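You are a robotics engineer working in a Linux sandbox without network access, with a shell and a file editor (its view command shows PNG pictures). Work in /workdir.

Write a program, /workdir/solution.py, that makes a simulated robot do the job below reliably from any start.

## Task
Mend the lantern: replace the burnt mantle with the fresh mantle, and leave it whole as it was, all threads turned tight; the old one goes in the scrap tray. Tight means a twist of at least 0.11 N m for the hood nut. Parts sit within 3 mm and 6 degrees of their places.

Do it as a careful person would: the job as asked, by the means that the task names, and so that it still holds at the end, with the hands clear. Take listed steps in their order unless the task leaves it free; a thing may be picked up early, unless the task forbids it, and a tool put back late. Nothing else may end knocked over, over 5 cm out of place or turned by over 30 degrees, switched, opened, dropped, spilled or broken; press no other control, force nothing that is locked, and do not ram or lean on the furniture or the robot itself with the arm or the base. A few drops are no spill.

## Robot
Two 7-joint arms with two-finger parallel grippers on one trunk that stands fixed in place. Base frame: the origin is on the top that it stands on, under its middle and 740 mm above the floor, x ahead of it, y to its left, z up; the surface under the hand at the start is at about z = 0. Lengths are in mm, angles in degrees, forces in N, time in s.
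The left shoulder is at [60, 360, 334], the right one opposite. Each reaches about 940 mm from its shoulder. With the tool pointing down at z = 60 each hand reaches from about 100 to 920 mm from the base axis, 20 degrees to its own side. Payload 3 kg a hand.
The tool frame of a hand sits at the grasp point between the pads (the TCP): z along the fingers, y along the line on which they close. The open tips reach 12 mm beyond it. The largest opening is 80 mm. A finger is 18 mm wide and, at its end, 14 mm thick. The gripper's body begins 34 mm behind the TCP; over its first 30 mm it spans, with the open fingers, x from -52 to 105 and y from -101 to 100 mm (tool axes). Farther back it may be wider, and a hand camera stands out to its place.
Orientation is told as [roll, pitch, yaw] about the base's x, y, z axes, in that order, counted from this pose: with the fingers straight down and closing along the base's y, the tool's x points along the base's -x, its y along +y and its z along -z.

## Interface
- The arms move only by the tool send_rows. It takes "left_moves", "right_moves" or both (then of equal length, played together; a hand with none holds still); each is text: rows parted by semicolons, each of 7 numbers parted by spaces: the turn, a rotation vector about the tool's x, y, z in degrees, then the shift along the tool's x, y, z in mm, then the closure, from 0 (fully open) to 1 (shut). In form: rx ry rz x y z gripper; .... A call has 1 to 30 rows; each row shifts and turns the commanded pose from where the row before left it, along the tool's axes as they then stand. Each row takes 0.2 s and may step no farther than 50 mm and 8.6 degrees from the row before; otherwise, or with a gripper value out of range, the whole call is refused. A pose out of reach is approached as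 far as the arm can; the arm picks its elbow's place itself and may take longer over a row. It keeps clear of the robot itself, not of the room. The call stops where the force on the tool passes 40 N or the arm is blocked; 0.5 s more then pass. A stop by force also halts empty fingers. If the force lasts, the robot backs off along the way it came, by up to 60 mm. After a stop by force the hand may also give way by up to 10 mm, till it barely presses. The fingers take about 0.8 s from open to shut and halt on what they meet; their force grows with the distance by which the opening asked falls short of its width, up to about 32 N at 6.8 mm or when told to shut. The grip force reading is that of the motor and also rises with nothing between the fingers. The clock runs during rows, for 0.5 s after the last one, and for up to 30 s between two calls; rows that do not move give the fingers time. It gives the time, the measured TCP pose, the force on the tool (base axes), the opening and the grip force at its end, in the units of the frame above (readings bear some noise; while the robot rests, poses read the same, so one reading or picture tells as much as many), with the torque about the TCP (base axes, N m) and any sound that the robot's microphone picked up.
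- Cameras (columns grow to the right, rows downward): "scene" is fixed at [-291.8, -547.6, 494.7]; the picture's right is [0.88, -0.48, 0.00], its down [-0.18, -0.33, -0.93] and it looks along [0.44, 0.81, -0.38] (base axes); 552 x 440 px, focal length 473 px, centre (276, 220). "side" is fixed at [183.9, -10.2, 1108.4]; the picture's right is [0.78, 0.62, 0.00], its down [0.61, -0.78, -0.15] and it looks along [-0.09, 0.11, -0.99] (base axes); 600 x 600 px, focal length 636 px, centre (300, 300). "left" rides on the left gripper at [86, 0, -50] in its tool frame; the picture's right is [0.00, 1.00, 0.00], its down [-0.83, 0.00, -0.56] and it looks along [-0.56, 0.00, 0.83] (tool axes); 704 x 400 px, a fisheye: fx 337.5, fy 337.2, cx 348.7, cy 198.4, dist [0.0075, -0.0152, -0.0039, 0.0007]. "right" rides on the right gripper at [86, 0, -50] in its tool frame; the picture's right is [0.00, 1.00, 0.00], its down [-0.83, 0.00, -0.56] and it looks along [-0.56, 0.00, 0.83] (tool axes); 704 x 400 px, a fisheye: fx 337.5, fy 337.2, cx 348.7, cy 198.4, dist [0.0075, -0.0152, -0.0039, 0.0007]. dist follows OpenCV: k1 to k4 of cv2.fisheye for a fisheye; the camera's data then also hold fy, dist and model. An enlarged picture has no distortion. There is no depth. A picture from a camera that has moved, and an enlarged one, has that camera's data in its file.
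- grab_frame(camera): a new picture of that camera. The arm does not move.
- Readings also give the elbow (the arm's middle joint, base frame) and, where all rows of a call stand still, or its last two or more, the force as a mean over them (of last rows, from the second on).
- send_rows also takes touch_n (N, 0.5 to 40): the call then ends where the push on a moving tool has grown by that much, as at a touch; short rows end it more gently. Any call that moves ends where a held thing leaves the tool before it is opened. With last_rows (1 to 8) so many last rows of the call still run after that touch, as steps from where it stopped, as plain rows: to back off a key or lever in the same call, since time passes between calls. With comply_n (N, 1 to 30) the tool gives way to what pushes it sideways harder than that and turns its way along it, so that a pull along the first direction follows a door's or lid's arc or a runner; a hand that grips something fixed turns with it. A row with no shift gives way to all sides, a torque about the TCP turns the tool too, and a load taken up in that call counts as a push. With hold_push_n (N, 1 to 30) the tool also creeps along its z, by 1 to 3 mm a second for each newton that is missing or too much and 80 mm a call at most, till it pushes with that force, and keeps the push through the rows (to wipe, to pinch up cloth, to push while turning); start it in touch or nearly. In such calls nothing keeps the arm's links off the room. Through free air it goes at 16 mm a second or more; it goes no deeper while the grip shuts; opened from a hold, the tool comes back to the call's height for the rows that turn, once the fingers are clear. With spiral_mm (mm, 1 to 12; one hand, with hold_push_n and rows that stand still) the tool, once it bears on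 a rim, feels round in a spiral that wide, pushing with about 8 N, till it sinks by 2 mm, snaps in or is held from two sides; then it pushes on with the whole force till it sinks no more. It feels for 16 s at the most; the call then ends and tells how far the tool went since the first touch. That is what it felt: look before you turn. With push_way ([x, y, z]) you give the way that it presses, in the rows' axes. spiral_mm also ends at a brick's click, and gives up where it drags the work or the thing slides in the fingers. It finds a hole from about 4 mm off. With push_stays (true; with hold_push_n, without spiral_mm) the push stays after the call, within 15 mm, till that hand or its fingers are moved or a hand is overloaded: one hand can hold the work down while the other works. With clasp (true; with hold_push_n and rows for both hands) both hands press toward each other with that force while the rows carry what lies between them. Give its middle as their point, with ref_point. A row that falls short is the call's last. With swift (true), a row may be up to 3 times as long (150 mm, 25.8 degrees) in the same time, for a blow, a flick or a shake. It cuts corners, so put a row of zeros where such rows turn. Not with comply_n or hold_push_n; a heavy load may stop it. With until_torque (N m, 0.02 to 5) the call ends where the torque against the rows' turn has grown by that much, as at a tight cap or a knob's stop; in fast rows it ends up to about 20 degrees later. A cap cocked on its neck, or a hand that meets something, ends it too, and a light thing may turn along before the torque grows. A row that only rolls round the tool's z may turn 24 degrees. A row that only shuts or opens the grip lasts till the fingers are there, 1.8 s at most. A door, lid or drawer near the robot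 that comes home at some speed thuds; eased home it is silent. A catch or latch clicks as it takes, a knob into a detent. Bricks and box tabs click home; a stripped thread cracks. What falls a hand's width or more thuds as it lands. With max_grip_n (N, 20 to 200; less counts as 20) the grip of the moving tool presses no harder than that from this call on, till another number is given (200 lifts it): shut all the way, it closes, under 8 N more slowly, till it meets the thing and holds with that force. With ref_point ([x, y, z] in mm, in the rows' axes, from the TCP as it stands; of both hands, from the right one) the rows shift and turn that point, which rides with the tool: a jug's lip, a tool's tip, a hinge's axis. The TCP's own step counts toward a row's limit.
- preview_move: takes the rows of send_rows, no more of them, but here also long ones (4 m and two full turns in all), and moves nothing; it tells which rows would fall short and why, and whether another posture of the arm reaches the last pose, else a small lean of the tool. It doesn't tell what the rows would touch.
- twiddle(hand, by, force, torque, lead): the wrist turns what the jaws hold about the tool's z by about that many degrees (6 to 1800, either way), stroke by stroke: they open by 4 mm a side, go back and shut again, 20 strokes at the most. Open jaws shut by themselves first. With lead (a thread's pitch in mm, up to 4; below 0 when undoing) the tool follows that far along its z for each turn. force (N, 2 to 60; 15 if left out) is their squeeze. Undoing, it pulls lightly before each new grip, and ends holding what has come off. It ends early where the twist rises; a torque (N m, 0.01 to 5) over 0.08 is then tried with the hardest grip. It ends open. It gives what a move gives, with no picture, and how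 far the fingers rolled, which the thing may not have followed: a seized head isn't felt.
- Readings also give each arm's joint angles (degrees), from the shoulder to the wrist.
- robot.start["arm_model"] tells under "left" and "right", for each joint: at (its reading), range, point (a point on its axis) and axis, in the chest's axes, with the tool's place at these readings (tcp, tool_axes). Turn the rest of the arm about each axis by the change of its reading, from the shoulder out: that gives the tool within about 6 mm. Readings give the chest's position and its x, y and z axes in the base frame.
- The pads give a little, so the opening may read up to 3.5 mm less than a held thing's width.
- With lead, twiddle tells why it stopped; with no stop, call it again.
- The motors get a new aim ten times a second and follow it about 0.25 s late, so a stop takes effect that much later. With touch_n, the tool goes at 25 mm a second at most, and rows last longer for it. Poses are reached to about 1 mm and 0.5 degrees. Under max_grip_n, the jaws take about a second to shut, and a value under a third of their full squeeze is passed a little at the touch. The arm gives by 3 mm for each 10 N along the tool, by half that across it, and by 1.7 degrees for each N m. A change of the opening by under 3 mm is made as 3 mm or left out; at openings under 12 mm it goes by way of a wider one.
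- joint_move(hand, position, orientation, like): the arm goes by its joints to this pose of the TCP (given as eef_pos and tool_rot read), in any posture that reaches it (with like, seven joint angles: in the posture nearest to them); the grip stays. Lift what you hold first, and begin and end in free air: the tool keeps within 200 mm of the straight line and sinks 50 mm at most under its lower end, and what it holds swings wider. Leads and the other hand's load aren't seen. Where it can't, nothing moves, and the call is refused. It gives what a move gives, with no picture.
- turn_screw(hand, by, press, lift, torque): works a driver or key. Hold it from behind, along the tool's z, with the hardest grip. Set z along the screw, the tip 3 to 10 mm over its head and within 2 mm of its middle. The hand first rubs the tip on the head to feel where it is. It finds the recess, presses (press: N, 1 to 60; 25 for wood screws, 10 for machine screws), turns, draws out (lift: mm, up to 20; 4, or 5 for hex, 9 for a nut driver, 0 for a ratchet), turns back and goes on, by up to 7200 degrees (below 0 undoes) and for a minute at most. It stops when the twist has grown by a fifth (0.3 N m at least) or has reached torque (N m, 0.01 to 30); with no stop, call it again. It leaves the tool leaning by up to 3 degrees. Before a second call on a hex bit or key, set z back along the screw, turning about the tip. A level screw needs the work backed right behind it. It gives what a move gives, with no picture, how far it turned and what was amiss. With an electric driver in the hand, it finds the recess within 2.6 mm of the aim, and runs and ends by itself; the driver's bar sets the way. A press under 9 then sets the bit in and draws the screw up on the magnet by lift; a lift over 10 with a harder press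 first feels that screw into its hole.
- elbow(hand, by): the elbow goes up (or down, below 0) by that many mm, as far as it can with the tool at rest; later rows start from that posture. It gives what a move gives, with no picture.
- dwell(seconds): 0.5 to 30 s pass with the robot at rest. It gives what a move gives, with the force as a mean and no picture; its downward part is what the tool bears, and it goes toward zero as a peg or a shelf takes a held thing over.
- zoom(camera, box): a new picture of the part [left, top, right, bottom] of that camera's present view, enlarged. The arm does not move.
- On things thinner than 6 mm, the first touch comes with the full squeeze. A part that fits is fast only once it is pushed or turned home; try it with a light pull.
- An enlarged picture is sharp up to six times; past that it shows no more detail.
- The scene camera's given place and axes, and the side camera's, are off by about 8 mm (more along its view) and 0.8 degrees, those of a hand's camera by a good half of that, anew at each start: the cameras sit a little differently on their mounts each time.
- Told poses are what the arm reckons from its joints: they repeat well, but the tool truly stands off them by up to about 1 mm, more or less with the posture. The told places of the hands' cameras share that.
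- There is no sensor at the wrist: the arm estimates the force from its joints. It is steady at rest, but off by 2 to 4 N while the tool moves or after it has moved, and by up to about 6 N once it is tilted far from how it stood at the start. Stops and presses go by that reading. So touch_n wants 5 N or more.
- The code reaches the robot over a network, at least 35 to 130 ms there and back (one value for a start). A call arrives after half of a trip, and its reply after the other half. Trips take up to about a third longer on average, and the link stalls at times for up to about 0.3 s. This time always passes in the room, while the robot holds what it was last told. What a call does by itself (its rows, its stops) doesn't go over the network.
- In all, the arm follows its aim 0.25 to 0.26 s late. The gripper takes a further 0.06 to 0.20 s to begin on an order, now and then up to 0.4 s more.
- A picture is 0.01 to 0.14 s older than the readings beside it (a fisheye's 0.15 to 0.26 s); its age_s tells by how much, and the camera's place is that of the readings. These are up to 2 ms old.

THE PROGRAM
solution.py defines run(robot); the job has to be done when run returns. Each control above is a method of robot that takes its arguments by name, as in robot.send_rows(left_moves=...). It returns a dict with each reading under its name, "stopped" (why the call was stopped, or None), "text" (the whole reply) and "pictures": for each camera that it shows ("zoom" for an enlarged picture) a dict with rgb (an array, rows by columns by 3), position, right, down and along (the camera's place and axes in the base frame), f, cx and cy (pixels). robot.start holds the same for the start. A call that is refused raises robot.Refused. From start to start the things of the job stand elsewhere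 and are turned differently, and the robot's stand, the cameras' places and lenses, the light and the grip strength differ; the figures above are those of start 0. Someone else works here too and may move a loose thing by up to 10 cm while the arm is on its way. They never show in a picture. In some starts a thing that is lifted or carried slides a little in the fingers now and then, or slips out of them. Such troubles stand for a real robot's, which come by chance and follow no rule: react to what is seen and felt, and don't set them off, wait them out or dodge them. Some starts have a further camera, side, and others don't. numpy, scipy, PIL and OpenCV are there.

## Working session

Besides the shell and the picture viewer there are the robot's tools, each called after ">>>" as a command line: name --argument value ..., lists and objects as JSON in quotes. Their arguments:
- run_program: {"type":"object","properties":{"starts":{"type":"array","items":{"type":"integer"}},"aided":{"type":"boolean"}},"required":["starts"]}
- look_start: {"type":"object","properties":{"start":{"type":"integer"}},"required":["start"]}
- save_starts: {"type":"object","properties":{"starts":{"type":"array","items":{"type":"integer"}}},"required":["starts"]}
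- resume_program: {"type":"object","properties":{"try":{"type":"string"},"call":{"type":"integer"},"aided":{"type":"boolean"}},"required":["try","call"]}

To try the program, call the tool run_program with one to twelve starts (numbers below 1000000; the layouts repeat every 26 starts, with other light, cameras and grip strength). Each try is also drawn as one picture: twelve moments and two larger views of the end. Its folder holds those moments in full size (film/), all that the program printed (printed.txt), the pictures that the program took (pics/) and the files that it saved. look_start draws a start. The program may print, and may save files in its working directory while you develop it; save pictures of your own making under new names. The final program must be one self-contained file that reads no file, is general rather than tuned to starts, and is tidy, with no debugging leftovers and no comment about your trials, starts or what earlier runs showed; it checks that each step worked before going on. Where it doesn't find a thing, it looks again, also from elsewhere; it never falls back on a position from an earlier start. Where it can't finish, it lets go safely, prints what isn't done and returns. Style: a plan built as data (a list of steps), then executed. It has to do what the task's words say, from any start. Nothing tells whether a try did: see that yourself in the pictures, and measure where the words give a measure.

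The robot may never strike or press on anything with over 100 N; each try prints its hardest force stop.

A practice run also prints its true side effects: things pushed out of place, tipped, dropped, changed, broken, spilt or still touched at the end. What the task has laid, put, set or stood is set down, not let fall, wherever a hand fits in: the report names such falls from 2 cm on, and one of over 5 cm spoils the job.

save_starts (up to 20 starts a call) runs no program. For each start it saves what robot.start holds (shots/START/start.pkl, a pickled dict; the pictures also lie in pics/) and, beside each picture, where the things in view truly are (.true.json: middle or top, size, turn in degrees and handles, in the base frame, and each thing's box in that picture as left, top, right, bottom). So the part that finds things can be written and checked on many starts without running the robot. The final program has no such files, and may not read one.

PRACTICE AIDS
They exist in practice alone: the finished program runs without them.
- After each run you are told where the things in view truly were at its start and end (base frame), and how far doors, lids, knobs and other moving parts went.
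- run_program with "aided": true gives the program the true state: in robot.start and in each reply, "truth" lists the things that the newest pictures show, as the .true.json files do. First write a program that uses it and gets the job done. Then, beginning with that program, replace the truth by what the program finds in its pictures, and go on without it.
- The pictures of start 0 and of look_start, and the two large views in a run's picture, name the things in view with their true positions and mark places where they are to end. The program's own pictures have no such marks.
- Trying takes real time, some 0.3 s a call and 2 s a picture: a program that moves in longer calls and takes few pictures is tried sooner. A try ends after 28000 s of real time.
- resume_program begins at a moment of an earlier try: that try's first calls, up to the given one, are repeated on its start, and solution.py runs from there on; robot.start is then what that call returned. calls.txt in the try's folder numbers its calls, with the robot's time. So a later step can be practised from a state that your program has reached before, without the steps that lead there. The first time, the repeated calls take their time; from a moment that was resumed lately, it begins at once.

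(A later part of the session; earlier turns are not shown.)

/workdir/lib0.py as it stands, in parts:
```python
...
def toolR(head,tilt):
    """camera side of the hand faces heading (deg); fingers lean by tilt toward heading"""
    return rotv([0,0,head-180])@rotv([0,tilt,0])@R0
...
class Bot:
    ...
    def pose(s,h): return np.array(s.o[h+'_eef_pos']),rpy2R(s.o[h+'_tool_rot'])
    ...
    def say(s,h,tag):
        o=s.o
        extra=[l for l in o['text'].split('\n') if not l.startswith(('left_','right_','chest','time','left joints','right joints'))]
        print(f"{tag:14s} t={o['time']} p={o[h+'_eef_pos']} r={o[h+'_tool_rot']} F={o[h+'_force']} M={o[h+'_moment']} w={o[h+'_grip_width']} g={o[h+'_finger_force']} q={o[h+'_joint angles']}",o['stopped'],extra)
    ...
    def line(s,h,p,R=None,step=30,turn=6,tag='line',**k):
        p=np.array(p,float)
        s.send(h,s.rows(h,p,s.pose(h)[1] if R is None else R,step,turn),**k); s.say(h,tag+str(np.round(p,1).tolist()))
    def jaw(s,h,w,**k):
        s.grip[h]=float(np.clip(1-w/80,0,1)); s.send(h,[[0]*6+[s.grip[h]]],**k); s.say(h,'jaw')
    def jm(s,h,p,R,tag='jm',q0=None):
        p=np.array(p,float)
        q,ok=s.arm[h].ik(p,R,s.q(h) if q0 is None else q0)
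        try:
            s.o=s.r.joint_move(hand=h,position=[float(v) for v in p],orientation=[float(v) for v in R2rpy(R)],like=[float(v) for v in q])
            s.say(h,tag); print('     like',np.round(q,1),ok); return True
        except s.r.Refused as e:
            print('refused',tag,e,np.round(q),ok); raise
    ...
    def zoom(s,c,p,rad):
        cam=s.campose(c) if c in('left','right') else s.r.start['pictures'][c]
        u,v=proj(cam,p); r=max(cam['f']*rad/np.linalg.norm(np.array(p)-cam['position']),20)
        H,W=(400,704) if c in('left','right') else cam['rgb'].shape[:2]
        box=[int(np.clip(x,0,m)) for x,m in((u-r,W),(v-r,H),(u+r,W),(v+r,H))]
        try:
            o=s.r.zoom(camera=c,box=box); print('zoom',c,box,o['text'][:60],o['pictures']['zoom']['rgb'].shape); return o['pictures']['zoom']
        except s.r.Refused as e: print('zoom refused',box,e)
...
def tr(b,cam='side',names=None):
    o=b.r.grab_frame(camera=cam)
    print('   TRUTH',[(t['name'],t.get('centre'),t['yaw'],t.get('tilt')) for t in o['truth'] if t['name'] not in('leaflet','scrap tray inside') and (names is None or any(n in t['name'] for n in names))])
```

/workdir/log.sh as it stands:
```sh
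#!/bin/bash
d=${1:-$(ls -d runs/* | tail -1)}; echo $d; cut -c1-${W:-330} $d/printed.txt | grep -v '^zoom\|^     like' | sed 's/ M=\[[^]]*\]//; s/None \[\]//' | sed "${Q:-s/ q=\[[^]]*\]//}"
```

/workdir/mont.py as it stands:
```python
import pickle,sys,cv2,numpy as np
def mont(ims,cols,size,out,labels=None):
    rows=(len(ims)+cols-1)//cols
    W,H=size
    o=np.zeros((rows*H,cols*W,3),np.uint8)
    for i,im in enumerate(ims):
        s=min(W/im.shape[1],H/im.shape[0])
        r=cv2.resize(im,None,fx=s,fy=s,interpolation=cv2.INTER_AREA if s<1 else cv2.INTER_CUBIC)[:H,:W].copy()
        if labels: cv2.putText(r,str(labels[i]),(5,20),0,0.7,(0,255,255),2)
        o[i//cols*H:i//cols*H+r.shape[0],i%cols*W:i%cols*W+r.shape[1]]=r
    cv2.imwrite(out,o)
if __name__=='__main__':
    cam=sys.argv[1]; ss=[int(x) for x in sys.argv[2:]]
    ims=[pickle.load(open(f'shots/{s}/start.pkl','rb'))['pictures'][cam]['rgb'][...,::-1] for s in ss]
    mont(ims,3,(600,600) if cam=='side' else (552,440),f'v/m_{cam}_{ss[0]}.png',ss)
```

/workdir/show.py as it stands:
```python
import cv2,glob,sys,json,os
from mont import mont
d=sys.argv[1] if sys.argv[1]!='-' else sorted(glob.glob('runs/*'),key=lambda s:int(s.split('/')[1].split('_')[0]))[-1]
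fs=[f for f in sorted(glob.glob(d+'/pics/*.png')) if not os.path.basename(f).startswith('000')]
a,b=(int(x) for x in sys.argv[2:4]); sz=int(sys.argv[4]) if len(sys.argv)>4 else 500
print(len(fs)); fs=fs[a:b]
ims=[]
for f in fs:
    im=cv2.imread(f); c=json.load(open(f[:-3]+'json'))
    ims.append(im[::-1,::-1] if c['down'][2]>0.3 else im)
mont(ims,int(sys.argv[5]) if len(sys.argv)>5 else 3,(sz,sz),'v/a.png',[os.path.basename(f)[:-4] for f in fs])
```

```bash
cd /workdir; W=200 ./log.sh; python3 show.py - 0 15 460 4
```

```text
runs/010_start1
line[430.0, -100.0, 290.0] t=258.1 p=[430.3, -101.4, 290.7] r=[0.0, 45.2, 20.1] F=[-1.0, 2.6, 0.7] w=59.2 g=19.7 
line[430.0, -100.0, 60.0] t=260.2 p=[430.2, -99.2, 59.8] r=[0.0, 45.2, 20.1] F=[0.2, 1.6, 1.5] w=59.2 g=19.4 
line[430.0, -100.0, 47.0] t=262.5 p=[430.4, -100.0, 50.7] r=[-0.1, 45.2, 20.0] F=[0.9, 2.3, 1.7] w=59.2 g=20.1 stopped in row 8 (ri
jaw            t=263.7 p=[430.3, -100.0, 50.6] r=[-0.1, 45.2, 20.0] F=[0.9, 2.6, 1.6] w=80.0 g=0.1 
line[430.0, -100.0, 130.0] t=264.8 p=[430.4, -100.6, 129.8] r=[-0.1, 45.1, 20.0] F=[-1.7, 3.4, -0.8] w=80.0 g=0.0 
line[430.0, -100.0, 290.0] t=266.7 p=[429.4, -99.4, 291.3] r=[-0.1, 45.1, 20.0] F=[0.7, 2.9, 1.2] w=80.0 g=0.0 
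line[190.0, 50.0, 270.0] t=269.3 p=[189.4, 51.0, 268.4] r=[-0.2, 45.2, 20.0] F=[0.3, 3.0, 0.3] w=80.0 g=0.0 
jaw            t=270.5 p=[189.8, 50.8, 268.5] r=[-0.1, 45.2, 20.0] F=[0.0, 2.9, 0.4] w=70.0 g=0.1 
line[190.0, 50.0, 176.0] t=272.5 p=[190.1, 50.4, 175.9] r=[-0.1, 45.3, 20.0] F=[1.0, 2.1, 1.0] w=70.0 g=0.0 
jaw            t=274.1 p=[190.4, 50.3, 176.0] r=[-0.1, 45.2, 20.0] F=[1.1, 2.5, 0.8] w=47.4 g=19.2 
line[190.0, 50.0, 290.0] t=277.6 p=[189.8, 49.6, 289.7] r=[-0.1, 45.2, 20.0] F=[1.7, 1.6, 0.1] w=47.5 g=19.6 
line[430.0, 30.0, 290.0] t=280.2 p=[429.5, 29.8, 290.6] r=[-0.1, 45.3, 20.0] F=[0.5, 1.7, 1.5] w=47.5 g=20.0 
line[430.0, 30.0, 60.0] t=282.4 p=[432.2, 30.2, 60.0] r=[-0.1, 45.2, 20.0] F=[2.0, 3.2, 0.1] w=47.5 g=19.9 
line[430.0, 30.0, 43.0] t=285.4 p=[429.7, 29.8, 46.9] r=[-0.1, 45.2, 20.0] F=[0.5, 2.2, 0.9] w=47.5 g=19.4 stopped in row 12 (right h
jaw            t=286.6 p=[429.7, 29.8, 46.8] r=[-0.1, 45.2, 20.0] F=[0.7, 2.5, 0.6] w=75.5 g=0.1 
line[430.0, 30.0, 130.0] t=287.8 p=[429.7, 29.6, 130.8] r=[-0.1, 45.2, 20.0] F=[1.4, 1.0, 0.0] w=75.5 g=0.1 
line[430.0, 30.0, 290.0] t=289.6 p=[429.6, 29.6, 289.4] r=[-0.1, 45.2, 20.0] F=[0.3, 2.5, -0.9] w=75.5 g=0.0 
line[190.0, 50.0, 270.0] t=292.0 p=[189.7, 51.3, 269.4] r=[-0.1, 45.2, 20.0] F=[1.3, 1.6, 1.0] w=75.5 g=0.1 
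jaw            t=293.5 p=[190.1, 51.2, 269.3] r=[-0.1, 45.2, 20.0] F=[1.1, 1.5, 0.8] w=49.6 g=0.1 
line[190.0, 50.0, 163.0] t=295.6 p=[189.8, 50.0, 163.6] r=[-0.1, 45.3, 20.0] F=[0.0, 0.1, 2.4] w=49.6 g=0.0 
jaw            t=297.6 p=[189.8, 49.9, 163.4] r=[-0.1, 45.2, 20.0] F=[0.1, 0.3, 2.4] w=23.8 g=19.5 
line[190.0, 50.0, 265.0] t=300.8 p=[189.9, 50.5, 264.9] r=[-0.1, 45.2, 20.0] F=[-0.8, 1.0, 1.4] w=23.8 g=19.7 
   TRUTH [('fresh mantle', [223.0, 303.0, 19.0], 158.0, 0), ('lantern globe', [429.0, 29.0, 28.0], -90.0, 0), ('globe guard', [433.0, -99.0, 29.0], -89.0, 0), ('lantern hood', [328.0, -32.0, 11.0], -8
jm             t=302.9 p=[261.2, 205.4, 205.6] r=[0.2, -51.2, -115.0] F=[1.8, -0.1, -0.5] w=80.0 g=0.1 
14
```

View /workdir/v/a.png

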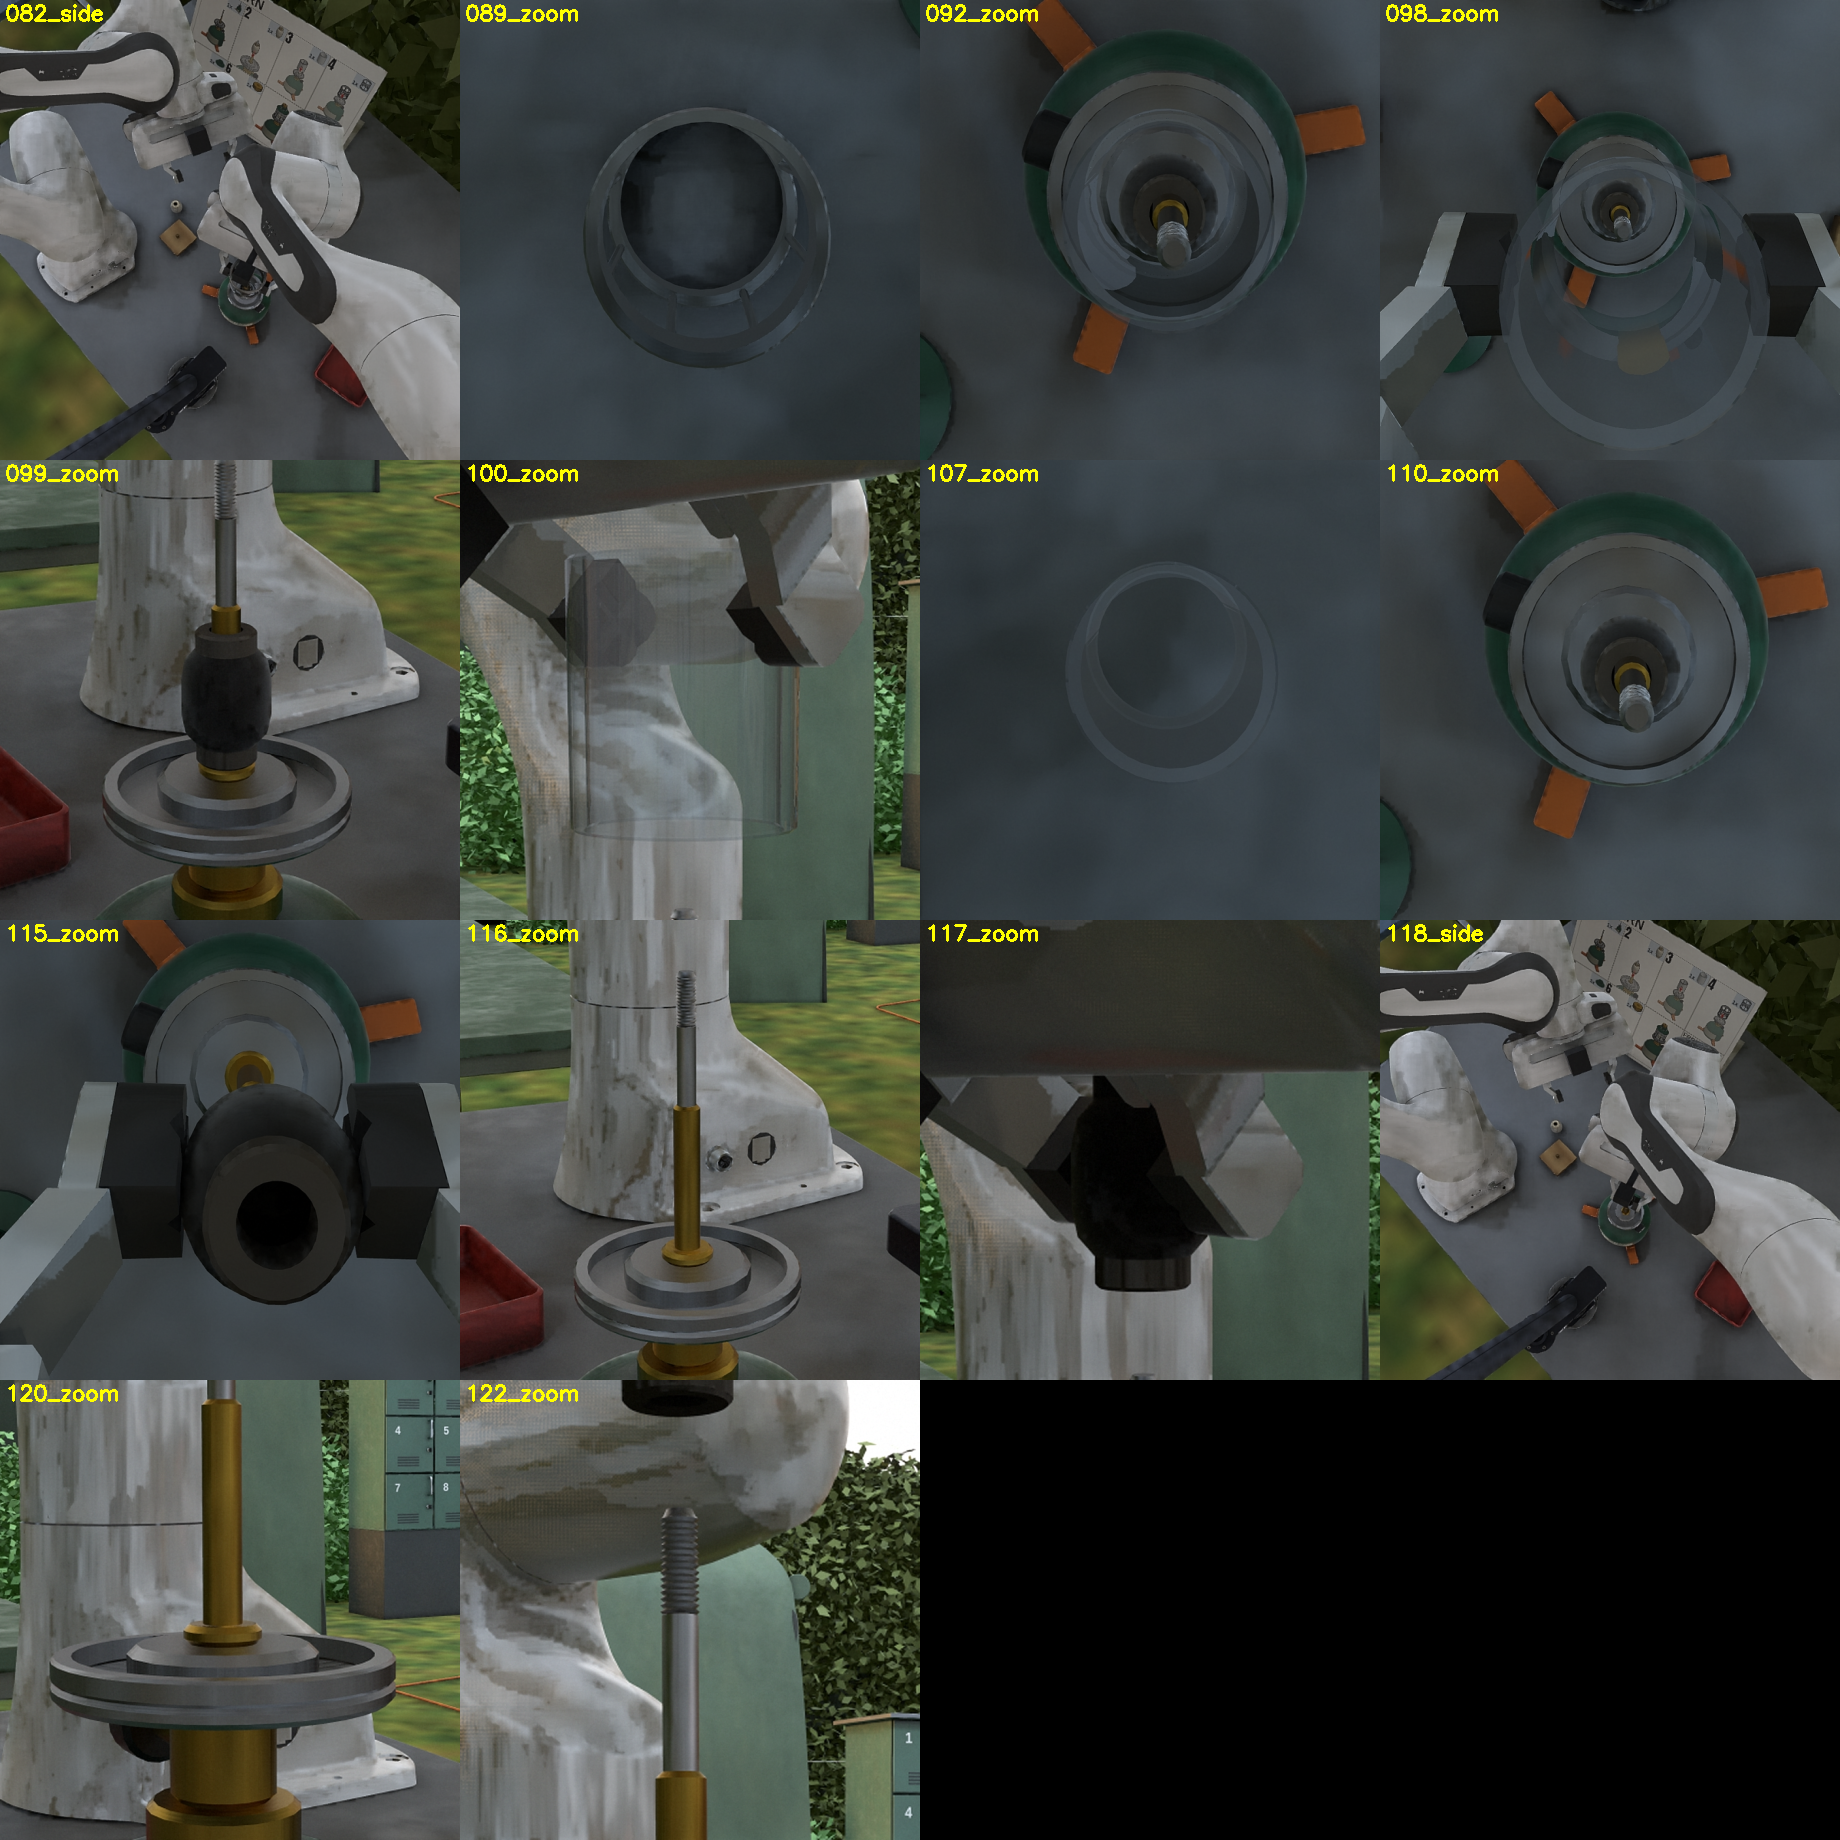

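```bash
cd /workdir; cat >> lib0.py <<'E'
def where(b,name):
    for cam in('side','scene','right'):
        for t in b.r.grab_frame(camera=cam)['truth']:
            if t['name']==name: return np.array(t['centre'][:2]+[0.])
E
cat > e.py <<'E'
def run(robot):
    b=Bot(robot); h='right'; b.grip[h]=1
    L=np.array([190,50,0.]); Z=np.array([0,0,1.])
    b.line('left',[300,330,420]); b.jm('left',[300,560,450],toolR(200,0),q0=[-30,-30,0,140,0,70,-30])
    T=np.array([241,-202,0.]); F=np.array([223,303,0.])
    b.line(h,T+Z*265,toolR(200,28)); b.line(h,T+Z*45); b.line(h,T+Z*24,step=2,touch_n=5); b.jaw(h,40); b.line(h,T+Z*120); b.zoom(h,T,70)
    R=toolR(200,45)
    b.line(h,T+Z*300,R); b.line(h,F+Z*300,toolR(220,45)); b.line(h,F+Z*90); b.zoom(h,F+Z*25,35); b.line(h,F+Z*23,step=15); b.jaw(h,0,max_grip_n=20)
    b.line(h,F+Z*270); b.zoom(h,F+Z*275,25); b.line(h,L+Z*262,R); b.zoom(h,L+Z*262,35)
    b.line(h,L+Z*252+[1.5,1,0]); b.line(h,L+Z*158+[1.5,1,0],step=4,touch_n=5); tr(b,names=['fresh','base']); b.jaw(h,45); b.line(h,L+Z*270); tr(b,names=['fresh','base']); b.zoom(h,L+Z*170,50)
    for name,w,zg,zs in(('lantern globe',70,47,176),('globe guard',80,51,180)):
        P=where(b,name); b.jaw(h,w); b.line(h,P+Z*290); b.line(h,P+Z*110); b.zoom(h,P+Z*40,50); b.line(h,P+Z*zg,step=15); b.jaw(h,0)
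        b.line(h,P+Z*290); b.line(h,L+Z*290); b.zoom(h,L+Z*265,50); b.line(h,L+Z*(zs+12),step=12); b.line(h,L+Z*(zs-4),step=1.5,touch_n=5); tr(b,names=['globe','base']); b.jaw(h,w); b.line(h,L+Z*290); b.zoom(h,L+Z*170,50); tr(b,names=['globe','base'])
    R=toolR(200,0)
    P=where(b,'lantern hood'); b.line(h,P+Z*290,R); b.jaw(h,55); b.line(h,P+Z*23); b.jaw(h,0); b.line(h,P+Z*265); b.line(h,L+Z*265); b.zoom(h,L+Z*245,45)
    b.line(h,L+Z*252+[1.5,1,0]); b.line(h,L+Z*205+[1.5,1,0],step=2,touch_n=5); tr(b,names=['hood','base']); b.zoom(h,L+Z*225,45)
E
cat lib0.py e.py > solution.py; tail -1 runs/010_start1/calls.txt
```

```text
104 303.0 s zoom
```

>>> resume_program --try "010_start1" --call 104 --aided true

```text
start 1: the program crashed; ended at 326 s after 10 calls; force stops 0; side effects: none; picture: runs/011_start1/film.png
truly, at the start (base frame, mm): fresh mantle middle [223.0, 303.0, 19.0], turned 158.0 degrees; lantern globe middle [190.0, 50.0, 157.0], turned -90.0 degrees; globe guard middle [190.0, 50.0, 158.0], turned -90.0 degrees; lantern hood middle [190.0, 50.0, 198.0], turned -90.0 degrees; hood nut middle [190.0, 50.0, 216.0], turned -90.0 degrees; burnt mantle middle [190.0, 50.0, 159.0], turned -90.0 degrees; scrap tray inside top [241.0, -202.0, 4.0], turned -79.0 degrees; leaflet middle [556.0, 349.0, 133.0], turned -79.0 degrees
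truly, at the end (base frame, mm): fresh mantle middle [223.0, 303.0, 19.0], turned 158.0 degrees; lantern globe middle [429.0, 29.0, 28.0], turned -90.0 degrees; globe guard middle [433.0, -99.0, 29.0], turned -89.0 degrees; lantern hood middle [328.0, -32.0, 11.0], turned -88.0 degrees; hood nut middle [329.0, -132.0, 7.0], turned 80.0 degrees; burnt mantle middle [248.0, -200.0, 23.0], turned -90.0 degrees; scrap tray inside top [241.0, -202.0, 4.0], turned -79.0 degrees; mantle block middle [180.0, 250.0, 13.0], turned -90.0 degrees; lantern base middle [209.0, 50.0, 113.0], turned -90.0 degrees; leaflet middle [556.0, 349.0, 133.0], turned -79.0 degrees
, 45.0] t=313.6 p=[241.5, -202.0, 45.5] r=[0.0, 28.1, 19.9] F=[0.0, 2.3, 0.9] M=[-0.32, 0.01, 0.16] w=23.8 g=20.0 q=[11.8, 7.7, 24.1, 165.0, 8.0, 35.3, 8.9] None []
line[241.0, -202.0, 24.0] t=316.4 p=[241.3, -202.3, 28.4] r=[0.0, 28.1, 19.9] F=[0.0, 2.3, 1.2] M=[-0.3, -0.04, 0.01] w=23.8 g=19.6 q=[12.3, 12.2, 22.5, 164.2, 5.1, 31.8, 10.6] stopped in row 11 (right hand): the force on the tool changed by as much as was asked; the commanded pose now lies on the row's line, as far along as the tool got ["stopped in row 11 (right hand): the force on the tool changed by as much as was asked; the commanded pose now lies on the row's line, as far along as the tool got"]
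jaw            t=318.1 p=[241.3, -202.3, 28.3] r=[0.0, 28.1, 19.9] F=[0.1, 2.3, 1.3] M=[-0.3, -0.04, 0.03] w=39.8 g=0.1 q=[12.4, 12.2, 22.5, 164.2, 5.1, 31.7, 10.6] None []
line[241.0, -202.0, 120.0] t=319.4 p=[240.4, -201.9, 120.1] r=[0.1, 28.0, 19.9] F=[1.3, 1.7, -0.5] M=[-0.34, 0.13, 0.16] w=39.8 g=0.1 q=[12.9, -11.9, 25.7, 166.3, 16.5, 52.7, 3.7] None []
zoom right [236, 134, 459, 358] 2.80 times; it has an f, cx and cy of its own (704, 704, 3)
line[241.0, -202.0, 300.0] t=321.3 p=[241.0, -201.7, 300.1] r=[-0.2, 44.6, 19.9] F=[-0.5, 3.8, 0.1] M=[-0.24, 0.17, 0.34] w=39.8 g=0.0 q=[12.5, -24.3, 19.5, 147.1, 13.0, 100.8, 4.3] None []
SHORT          t=325.6 p=[224.2, 266.9, 299.7] r=[0.4, 45.1, 38.9] F=[0.6, 1.6, 1.2] M=[-0.13, 0.1, 0.18] w=39.8 g=0.0 q=[56.4, 62.6, 33.6, 32.1, 0.5, 125.3, 44.5] None ['right hand out of reach, approached as far as the arm can: row 16 (row 16: the arm is stretched; short by 7.0 mm and 0.0 degrees)']
Traceback (most recent call last):
  File "solution.py", line 115, in run
    b.line(h,T+Z*300,R); b.line(h,F+Z*300,toolR(220,45)); b.line(h,F+Z*90); b.zoom(h,F+Z*25,35); b.line(h,F+Z*23,step=15); b.jaw(h,0,max_grip_n=20)
                         ~~~~~~^^^^^^^^^^^^^^^^^^^^^^^^^
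  File "solution.py", line 65, in line
    s.send(h,s.rows(h,p,s.pose(h)[1] if R is None else R,step,turn),**k); s.say(h,tag+str(np.round(p,1).tolist()))
    ~~~~~~^^^^^^^^^^^^^^^^^^^^^^^^^^^^^^^^^^^^^^^^^^^^^^^^^^^^^^^^^^^^^^
  File "solution.py", line 61, in send
    s.say(h,'SHORT'); raise RuntimeError('short')
                      ^^^^^^^^^^^^^^^^^^^^^^^^^^^
RuntimeError: short
```

```bash
cd /workdir; W=260 ./log.sh | grep -v ' 290.0\]'; python3 show.py - 0 30 380 5; tail -1 runs/011_start1/calls.txt
```

```text
runs/011_start1
line[300.0, 330.0, 420.0] t=305.6 p=[299.7, 330.4, 419.8] r=[-0.2, -51.2, -114.4] F=[1.0, -0.5, -1.3] w=80.0 g=0.0 
jm             t=309.1 p=[300.1, 559.7, 449.8] r=[0.2, 0.0, 20.2] F=[0.6, -0.4, -2.3] w=80.0 g=0.0 
line[241.0, -202.0, 265.0] t=311.5 p=[241.0, -202.7, 264.7] r=[0.1, 28.0, 19.9] F=[0.5, 2.8, -1.9] w=23.8 g=19.5 
line[241.0, -202.0, 45.0] t=313.6 p=[241.5, -202.0, 45.5] r=[0.0, 28.1, 19.9] F=[0.0, 2.3, 0.9] w=23.8 g=20.0 
line[241.0, -202.0, 24.0] t=316.4 p=[241.3, -202.3, 28.4] r=[0.0, 28.1, 19.9] F=[0.0, 2.3, 1.2] w=23.8 g=19.6 stopped in row 11 (right hand): the force on the tool changed by as much as was ask
jaw            t=318.1 p=[241.3, -202.3, 28.3] r=[0.0, 28.1, 19.9] F=[0.1, 2.3, 1.3] w=39.8 g=0.1 
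line[241.0, -202.0, 120.0] t=319.4 p=[240.4, -201.9, 120.1] r=[0.1, 28.0, 19.9] F=[1.3, 1.7, -0.5] w=39.8 g=0.1 
line[241.0, -202.0, 300.0] t=321.3 p=[241.0, -201.7, 300.1] r=[-0.2, 44.6, 19.9] F=[-0.5, 3.8, 0.1] w=39.8 g=0.0 
SHORT          t=325.6 p=[224.2, 266.9, 299.7] r=[0.4, 45.1, 38.9] F=[0.6, 1.6, 1.2] w=39.8 g=0.0 None ['right hand out of reach, approached as far as the arm can: row 16 (row 16: the arm is str
Traceback (most recent call last):
  File "solution.py", line 115, in run
    b.line(h,T+Z*300,R); b.line(h,F+Z*300,toolR(220,45)); b.line(h,F+Z*90); b.zoom(h,F+Z*25,35); b.line(h,F+Z*23,step=15); b.jaw(h,0,max_grip_n=20)
                         ~~~~~~^^^^^^^^^^^^^^^^^^^^^^^^^
  File "solution.py", line 65, in line
    s.send(h,s.rows(h,p,s.pose(h)[1] if R is None else R,step,turn),**k); s.say(h,tag+str(np.round(p,1).tolist()))
    ~~~~~~^^^^^^^^^^^^^^^^^^^^^^^^^^^^^^^^^^^^^^^^^^^^^^^^^^^^^^^^^^^^^^
  File "solution.py", line 61, in send
    s.say(h,'SHORT'); raise RuntimeError('short')
                      ^^^^^^^^^^^^^^^^^^^^^^^^^^^
RuntimeError: short
2
114 325.6 s send_rows
```

```bash
cd /workdir; python3 - <<'E'
s=open('e.py').read()
a=s.index("    b.line('left'"); z=s.index("    b.line(h,F+Z*270); b.zoom")
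s=s[:a]+"""    F=np.array([223,303,0.]); R=toolR(200,45); b.grip[h]=0.4
    b.line(h,[250,-100,300],toolR(150,45)); b.line(h,F+Z*300,toolR(125,45)); b.line(h,F+Z*90); b.zoom(h,F+Z*25,35); b.line(h,F+Z*23,step=15); b.jaw(h,0,max_grip_n=20)
"""+s[z:]
open('e.py','w').write(s)
E
cat lib0.py e.py > solution.py
```

```text
(no output)
```

>>> resume_program --try "011_start1" --call 113 --aided true

```text
start 1: the program ran to its end; ended at 402 s after 63 calls; force stops 0; side effects: none; picture: runs/012_start1/film.png
truly, at the start (base frame, mm): fresh mantle middle [223.0, 303.0, 19.0], turned 158.0 degrees; lantern globe middle [190.0, 50.0, 157.0], turned -90.0 degrees; globe guard middle [190.0, 50.0, 158.0], turned -90.0 degrees; lantern hood middle [190.0, 50.0, 198.0], turned -90.0 degrees; hood nut middle [190.0, 50.0, 216.0], turned -90.0 degrees; burnt mantle middle [190.0, 50.0, 159.0], turned -90.0 degrees; scrap tray inside top [241.0, -202.0, 4.0], turned -79.0 degrees; leaflet middle [556.0, 349.0, 133.0], turned -79.0 degrees
truly, at the end (base frame, mm): fresh mantle middle [190.0, 49.0, 159.0], turned -129.0 degrees; lantern globe middle [190.0, 50.0, 157.0], turned -89.0 degrees; globe guard middle [190.0, 49.0, 158.0], turned -88.0 degrees; lantern hood middle [331.0, -35.0, 11.0], turned -82.0 degrees; hood nut middle [329.0, -132.0, 7.0], turned 80.0 degrees; burnt mantle middle [248.0, -200.0, 23.0], turned -91.0 degrees; scrap tray inside top [241.0, -202.0, 4.0], turned -79.0 degrees; lantern base middle [209.0, 50.0, 113.0], turned -90.0 degrees; mantle block middle [180.0, 250.0, 13.0], turned -90.0 degrees; scrap tray middle [241.0, -202.0, 15.0], turned -79.0 degrees
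wn (704, 704, 3)
   TRUTH [('lantern globe', [190.0, 50.0, 157.0], -89.0, 0), ('globe guard', [190.0, 49.0, 158.0], -88.0, 0), ('lantern base', [209.0, 50.0, 113.0], -90.0, 0)]
line[328.0, -32.0, 290.0] t=389.3 p=[328.2, -32.2, 290.6] r=[0.1, 0.1, 20.0] F=[0.1, 0.6, -0.6] M=[-0.11, 0.03, 0.12] w=80.0 g=0.0 q=[7.1, -24.8, 42.1, 144.3, 19.9, 56.3, 15.1] None []
jaw            t=390.8 p=[328.0, -32.1, 290.5] r=[0.0, 0.0, 20.0] F=[0.4, 0.4, -0.7] M=[-0.13, 0.07, 0.16] w=55.9 g=0.2 q=[7.1, -24.8, 42.2, 144.3, 19.9, 56.3, 15.2] None []
line[328.0, -32.0, 23.0] t=393.2 p=[326.6, -32.0, 22.0] r=[0.0, 0.4, 20.0] F=[1.1, -0.2, -1.5] M=[-0.07, 0.0, 0.2] w=55.9 g=0.0 q=[16.3, 26.0, 25.7, 145.8, -45.6, 15.3, 64.3] None []
jaw            t=395.0 p=[326.8, -32.5, 22.1] r=[0.0, 0.3, 20.0] F=[1.7, -0.7, -0.8] M=[-0.22, 0.3, 0.13] w=32.9 g=19.4 q=[16.3, 25.9, 25.6, 145.9, -45.7, 15.2, 64.3] None []
line[328.0, -32.0, 265.0] t=396.9 p=[328.3, -32.0, 148.4] r=[-0.1, 0.2, 19.9] F=[0.6, 0.8, -1.4] M=[-0.15, 0.09, 0.12] w=3.8 g=0.2 q=[-6.2, -1.5, 57.4, 151.8, 2.6, 29.3, 29.0] stopped in row 5 (right hand): the held thing left the tool; the commanded pose is now the measured one ['stopped in row 5 (right hand): the held thing left the tool; the commanded pose is now the measured one']
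line[190.0, 50.0, 265.0] t=398.9 p=[190.3, 49.8, 264.7] r=[-0.2, 0.1, 19.9] F=[2.3, -0.1, -1.7] M=[-0.09, 0.29, -0.12] w=0.0 g=20.4 q=[15.4, -26.3, 56.0, 144.6, 26.9, 54.2, 32.0] None []
zoom right [212, 158, 487, 400] 2.09 times; it has an f, cx and cy of its own (704, 704, 3)
line[191.5, 51.0, 252.0] t=399.7 p=[191.4, 51.6, 252.1] r=[-0.1, 0.2, 19.8] F=[2.4, 1.4, -1.3] M=[-0.49, 0.3, -0.01] w=0.0 g=20.4 q=[14.3, -24.3, 57.6, 145.1, 26.4, 51.8, 32.5] None []
line[191.5, 51.0, 205.0] t=402.1 p=[191.1, 51.8, 238.2] r=[-0.1, 0.2, 19.9] F=[0.2, 0.8, -0.3] M=[-0.23, -0.02, -0.03] w=0.0 g=19.8 q=[13.4, -22.3, 59.3, 146.0, 25.8, 49.1, 33.2] stopped in row 9 (right hand): the force on the tool changed by as much as was asked; the commanded pose now lies on the row's line, as far along as the tool got ["stopped in row 9 (right hand): the force on the tool changed by as much as was asked; the commanded pose now lies on the row's line, as far along as the tool got"]
   TRUTH [('lantern hood', [331.0, -35.0, 11.0], -82.0, 0), ('hood nut', [329.0, -132.0, 7.0], 80.0, 0), ('lantern base', [209.0, 50.0, 113.0], -90.0, 0)]
zoom right [200, 165, 488, 400] 1.99 times; it has an f, cx and cy of its own (704, 704, 3)
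```

```bash
cd /workdir; W=260 ./log.sh | grep -v ' 290.0\]' | cut -c1-190; python3 show.py - 0 30 380 5; tail -1 runs/012_start1/calls.txt
```

```text
runs/012_start1
line[250.0, -100.0, 300.0] t=323.7 p=[249.9, -100.2, 300.2] r=[-0.2, 45.3, -30.3] F=[-0.1, 0.2, 1.1] w=47.9 g=0.0 
line[223.0, 303.0, 300.0] t=327.1 p=[220.4, 302.9, 298.4] r=[-0.6, 44.9, -55.0] F=[-1.5, 0.1, 0.1] w=47.9 g=0.1 
line[223.0, 303.0, 90.0] t=329.0 p=[224.0, 303.3, 90.8] r=[-0.3, 45.1, -54.7] F=[-0.8, 0.1, 1.9] w=47.9 g=0.0 
line[223.0, 303.0, 23.0] t=330.7 p=[223.8, 303.7, 23.9] r=[-0.4, 45.0, -54.9] F=[-0.1, 2.6, 3.9] w=47.7 g=0.0 
jaw            t=332.5 p=[224.3, 303.0, 22.4] r=[-0.1, 44.8, -54.7] F=[-0.5, -0.7, 0.1] w=23.8 g=17.5 
line[223.0, 303.0, 270.0] t=334.8 p=[222.3, 302.0, 270.1] r=[-0.1, 44.8, -54.6] F=[-0.9, 0.5, -0.4] w=23.8 g=17.5 
line[190.0, 50.0, 262.0] t=338.1 p=[189.7, 49.8, 261.8] r=[0.1, 45.0, 20.1] F=[0.6, 1.8, -0.8] w=23.8 g=17.2 
line[191.5, 51.0, 252.0] t=338.9 p=[192.2, 50.8, 252.6] r=[0.1, 45.1, 19.9] F=[0.9, 2.7, 2.9] w=23.8 g=17.8 
line[191.5, 51.0, 158.0] t=342.2 p=[191.5, 51.2, 205.5] r=[0.1, 45.1, 19.9] F=[1.2, 1.1, 1.6] w=23.8 g=18.0 stopped in row 14 (right hand): the force on the tool changed by as much as was as
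   TRUTH [('fresh mantle', [191.0, 51.0, 203.0], -126.0, 1), ('lantern base', [209.0, 50.0, 113.0], -90.0, 0)]
jaw            t=343.7 p=[191.5, 51.2, 205.5] r=[0.0, 45.1, 19.9] F=[1.3, 1.3, 1.4] w=44.9 g=0.1 
line[190.0, 50.0, 270.0] t=344.9 p=[189.6, 49.9, 270.9] r=[0.0, 45.0, 19.9] F=[0.2, 2.3, 2.1] w=44.9 g=0.0 
   TRUTH [('fresh mantle', [190.0, 49.0, 159.0], -129.0, 0), ('lantern base', [209.0, 50.0, 113.0], -90.0, 0)]
jaw            t=346.2 p=[189.6, 50.0, 270.8] r=[0.0, 45.1, 19.9] F=[0.3, 2.3, 1.6] w=69.9 g=0.2 
line[429.0, 29.0, 110.0] t=350.4 p=[429.1, 29.3, 109.7] r=[0.0, 45.2, 19.8] F=[1.1, 3.6, 0.1] w=69.9 g=0.0 
line[429.0, 29.0, 47.0] t=352.1 p=[429.2, 28.9, 47.4] r=[0.0, 45.1, 19.9] F=[1.5, 2.2, 1.7] w=69.9 g=0.0 
jaw            t=353.8 p=[429.3, 28.8, 47.5] r=[0.1, 45.1, 19.9] F=[1.5, 2.0, 1.7] w=47.4 g=19.7 
line[190.0, 50.0, 188.0] t=360.8 p=[190.2, 50.1, 187.8] r=[0.1, 45.1, 19.9] F=[0.5, 2.3, -2.4] w=47.4 g=19.3 
line[190.0, 50.0, 172.0] t=362.8 p=[190.5, 49.8, 180.3] r=[0.1, 45.1, 19.9] F=[0.1, 3.0, -0.7] w=47.4 g=19.5 stopped in row 7 (right hand): the force on the tool changed by as much as was as
   TRUTH [('lantern globe', [191.0, 49.0, 161.0], -89.0, 0), ('globe guard', [433.0, -99.0, 29.0], -89.0, 0), ('lantern base', [209.0, 50.0, 113.0], -90.0, 0)]
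jaw            t=364.1 p=[190.4, 49.8, 181.4] r=[0.1, 45.1, 19.9] F=[0.8, 2.3, -0.3] w=70.3 g=0.1 
   TRUTH [('lantern globe', [190.0, 50.0, 157.0], -89.0, 0), ('globe guard', [433.0, -99.0, 29.0], -89.0, 0), ('lantern base', [209.0, 50.0, 113.0], -90.0, 0)]
jaw            t=366.6 p=[190.3, 49.7, 289.3] r=[0.1, 45.1, 19.9] F=[0.9, 1.9, 0.0] w=80.0 g=0.1 
line[433.0, -99.0, 110.0] t=371.2 p=[433.5, -98.5, 110.0] r=[0.0, 45.2, 19.9] F=[1.6, 3.2, 0.0] w=80.0 g=0.1 
line[433.0, -99.0, 51.0] t=372.6 p=[433.6, -98.9, 50.4] r=[0.0, 45.2, 19.9] F=[0.3, 1.7, 1.1] w=80.0 g=0.1 
jaw            t=374.2 p=[433.5, -99.2, 51.3] r=[-0.1, 45.2, 19.9] F=[-0.4, 1.6, 0.3] w=59.2 g=19.1 
line[190.0, 50.0, 192.0] t=381.5 p=[190.2, 49.8, 192.0] r=[0.0, 45.2, 19.9] F=[1.1, 2.0, 0.8] w=59.2 g=19.4 
line[190.0, 50.0, 176.0] t=384.2 p=[190.5, 49.7, 180.3] r=[0.0, 45.2, 19.9] F=[1.8, 3.0, 0.8] w=59.2 g=19.1 stopped in row 11 (right hand): the force on the tool changed by as much as was as
   TRUTH [('lantern globe', [190.0, 50.0, 157.0], -89.0, 0), ('globe guard', [190.0, 49.0, 158.0], -88.0, 0), ('lantern base', [209.0, 50.0, 113.0], -90.0, 0)]
jaw            t=385.5 p=[190.5, 49.7, 180.3] r=[0.0, 45.2, 19.9] F=[1.8, 3.0, 0.2] w=80.0 g=0.1 
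   TRUTH [('lantern globe', [190.0, 50.0, 157.0], -89.0, 0), ('globe guard', [190.0, 49.0, 158.0], -88.0, 0), ('lantern base', [209.0, 50.0, 113.0], -90.0, 0)]
jaw            t=390.8 p=[328.0, -32.1, 290.5] r=[0.0, 0.0, 20.0] F=[0.4, 0.4, -0.7] w=55.9 g=0.2 
line[328.0, -32.0, 23.0] t=393.2 p=[326.6, -32.0, 22.0] r=[0.0, 0.4, 20.0] F=[1.1, -0.2, -1.5] w=55.9 g=0.0 
jaw            t=395.0 p=[326.8, -32.5, 22.1] r=[0.0, 0.3, 20.0] F=[1.7, -0.7, -0.8] w=32.9 g=19.4 
line[328.0, -32.0, 265.0] t=396.9 p=[328.3, -32.0, 148.4] r=[-0.1, 0.2, 19.9] F=[0.6, 0.8, -1.4] w=3.8 g=0.2 stopped in row 5 (right hand): the held thing left the tool; the commanded pose i
line[190.0, 50.0, 265.0] t=398.9 p=[190.3, 49.8, 264.7] r=[-0.2, 0.1, 19.9] F=[2.3, -0.1, -1.7] w=0.0 g=20.4 
line[191.5, 51.0, 252.0] t=399.7 p=[191.4, 51.6, 252.1] r=[-0.1, 0.2, 19.8] F=[2.4, 1.4, -1.3] w=0.0 g=20.4 
line[191.5, 51.0, 205.0] t=402.1 p=[191.1, 51.8, 238.2] r=[-0.1, 0.2, 19.9] F=[0.2, 0.8, -0.3] w=0.0 g=19.8 stopped in row 9 (right hand): the force on the tool changed by as much as was as
   TRUTH [('lantern hood', [331.0, -35.0, 11.0], -82.0, 0), ('hood nut', [329.0, -132.0, 7.0], 80.0, 0), ('lantern base', [209.0, 50.0, 113.0], -90.0, 0)]
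22
176 402.4 s zoom
```

```bash
cd /workdir; cat > e.py <<'E'
def run(robot):
    b=Bot(robot); h='right'; b.grip[h]=1
    L=np.array([190,50,0.]); Z=np.array([0,0,1.])
    R=toolR(200,0)
    def fetch(name,w,z,top):
        for k in range(3):
            b.line(h,b.pose(h)[0]*[1,1,0]+Z*280); P=where(b,name); b.line(h,P+Z*280); b.jaw(h,w); b.line(h,P+Z*(z+40)); b.line(h,P+Z*z,step=10); b.jaw(h,0); b.line(h,P+Z*top)
            if not b.o['stopped']: b.line(h,L+Z*top)
            if not b.o['stopped']: return
    fetch('lantern hood',55,23,265); b.zoom(h,L+Z*245,45)
    for off in([3,0,0],[2,0,0],[1,1,0],[0,0,0]):
        b.line(h,L+Z*252+off,step=5); b.line(h,L+Z*205+off,step=3,touch_n=5); tr(b,names=['hood','base'])
        if b.pose(h)[0][2]<212: break
    b.jaw(h,55)
    fetch('hood nut',45,15,255); b.zoom(h,L+Z*240,30)
    for off in([3,0,0],[2,0,0],[1,1,0],[0,0,0]):
        b.line(h,L+Z*243+off,step=5); b.line(h,L+Z*225+off,step=1.5,touch_n=5); tr(b,names=['nut','base'])
    b.zoom(h,L+Z*230,30)
    b.o=robot.twiddle(hand=h,by=1800,lead=1.0,force=20,torque=0.18); b.say(h,'twiddle'); tr(b,names=['nut','base','hood'])
    if not b.o['stopped']:
        b.o=robot.twiddle(hand=h,by=1800,lead=1.0,force=20,torque=0.18); b.say(h,'twiddle'); tr(b,names=['nut','base','hood'])
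    print(b.o['text'])
E
cat lib0.py e.py > solution.py
```

```text
(no output)
```

>>> resume_program --try "012_start1" --call 176 --aided true

```text
start 1: the program ran to its end; ended at 579 s after 50 calls; force stops 2, the hardest at 40 N; side effects: none; picture: runs/013_start1/film.png
truly, at the start (base frame, mm): fresh mantle middle [223.0, 303.0, 19.0], turned 158.0 degrees; lantern globe middle [190.0, 50.0, 157.0], turned -90.0 degrees; globe guard middle [190.0, 50.0, 158.0], turned -90.0 degrees; lantern hood middle [190.0, 50.0, 198.0], turned -90.0 degrees; hood nut middle [190.0, 50.0, 216.0], turned -90.0 degrees; burnt mantle middle [190.0, 50.0, 159.0], turned -90.0 degrees; scrap tray inside top [241.0, -202.0, 4.0], turned -79.0 degrees; leaflet middle [556.0, 349.0, 133.0], turned -79.0 degrees
truly, at the end (base frame, mm): fresh mantle middle [190.0, 49.0, 159.0], turned -129.0 degrees; lantern globe middle [190.0, 49.0, 157.0], turned -87.0 degrees; globe guard middle [190.0, 50.0, 158.0], turned -88.0 degrees; lantern hood middle [190.0, 50.0, 198.0], turned -86.0 degrees; hood nut middle [189.0, 50.0, 217.0], turned -4.0 degrees; burnt mantle middle [248.0, -200.0, 23.0], turned -91.0 degrees; scrap tray inside top [241.0, -202.0, 4.0], turned -79.0 degrees; lantern base middle [208.0, 50.0, 113.0], turned -90.0 degrees; mantle block middle [180.0, 250.0, 13.0], turned -90.0 degrees; scrap tray middle [241.0, -202.0, 15.0], turned -79.0 degrees
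0.22, 0.14, 0.22] w=24.4 g=19.5 q=[7.2, -29.5, 65.0, 145.6, 34.2, 53.1, 26.7] None ['stops so far: 2, the hardest at 40 N']
line[190.0, 50.0, 225.0] t=456.1 p=[189.4, 49.9, 239.5] r=[0.2, 0.2, 20.2] F=[1.2, 0.7, -2.3] M=[-0.15, 0.45, 0.28] w=24.4 g=19.5 q=[6.8, -28.9, 65.6, 145.8, 34.1, 52.4, 26.8] stopped in row 5 (right hand): the force on the tool changed by as much as was asked; the commanded pose now lies on the row's line, as far along as the tool got ['stops so far: 2, the hardest at 40 N', "stopped in row 5 (right hand): the force on the tool changed by as much as was asked; the commanded pose now lies on the row's line, as far along as the tool got"]
   TRUTH [('hood nut', [191.0, 50.0, 231.0], 80.0, 1), ('lantern base', [209.0, 50.0, 113.0], -90.0, 0)]
zoom right [251, 226, 444, 400] 3.10 times; it has an f, cx and cy of its own (704, 704, 3)
twiddle        t=518.2 p=[189.7, 49.8, 235.0] r=[0.5, 0.3, -60.0] F=[0.9, -0.5, -0.5] M=[-0.24, 0.23, -0.06] w=37.9 g=0.2 q=[17.7, -20.9, 55.6, 147.4, 23.8, 46.7, 114.9] None ['stops so far: 2, the hardest at 40 N', 'fingers rolled: 980.0', 'strokes: 6']
   TRUTH [('lantern hood', [190.0, 50.0, 198.0], -86.0, 0), ('hood nut', [189.0, 50.0, 219.0], 177.0, 0), ('lantern base', [208.0, 50.0, 113.0], -89.0, 0)]
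twiddle        t=578.7 p=[189.8, 49.7, 233.0] r=[0.3, -0.3, -60.6] F=[1.8, -0.3, -0.5] M=[-0.1, 0.16, 0.09] w=37.9 g=0.0 q=[22.5, -18.1, 50.8, 147.4, 19.0, 45.9, 119.0] None ['stops so far: 2, the hardest at 40 N', 'fingers rolled: 900.0', 'strokes: 6']
   TRUTH [('lantern hood', [190.0, 50.0, 198.0], -86.0, 0), ('hood nut', [189.0, 50.0, 217.0], -4.0, 0), ('lantern base', [208.0, 50.0, 113.0], -90.0, 0)]
time: 578.7
left_eef_pos: [300.4, 559.7, 449.8]
left_tool_rot: [0.2, 0.0, 20.1]
left_force: [-0.5, 0.2, -0.6]
left_mean force: [-0.49, 0.22, -0.64]
left_moment: [0.1, 0.12, 0.0]
left_grip_width: 80.0
left_finger_force: 0.1
left_joint angles: [-35.7, -45.3, -2.8, 141.3, -2.2, 84.0, -17.3]
left_elbow: [-78.0, 265.8, 615.1]
right_eef_pos: [189.8, 49.7, 233.0]
right_tool_rot: [0.3, -0.3, -60.6]
right_force: [1.8, -0.3, -0.5]
right_mean force: [1.82, -0.03, -0.75]
right_moment: [-0.1, 0.16, 0.09]
right_grip_width: 37.9
right_finger_force: 0.0
right_joint angles: [22.5, -18.1, 50.8, 147.4, 19.0, 45.9, 119.0]
right_elbow: [-9.0, -320.0, 651.0]
chest position: [-0.1, -0.2, 333.9]
chest axes: [[1.0, 0.0, 0.0], [0.0, 1.0, 0.0], [0.0, 0.0, 1.0]]
stops so far: 2, the hardest at 40 N
fingers rolled: 900.0
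strokes: 6
```

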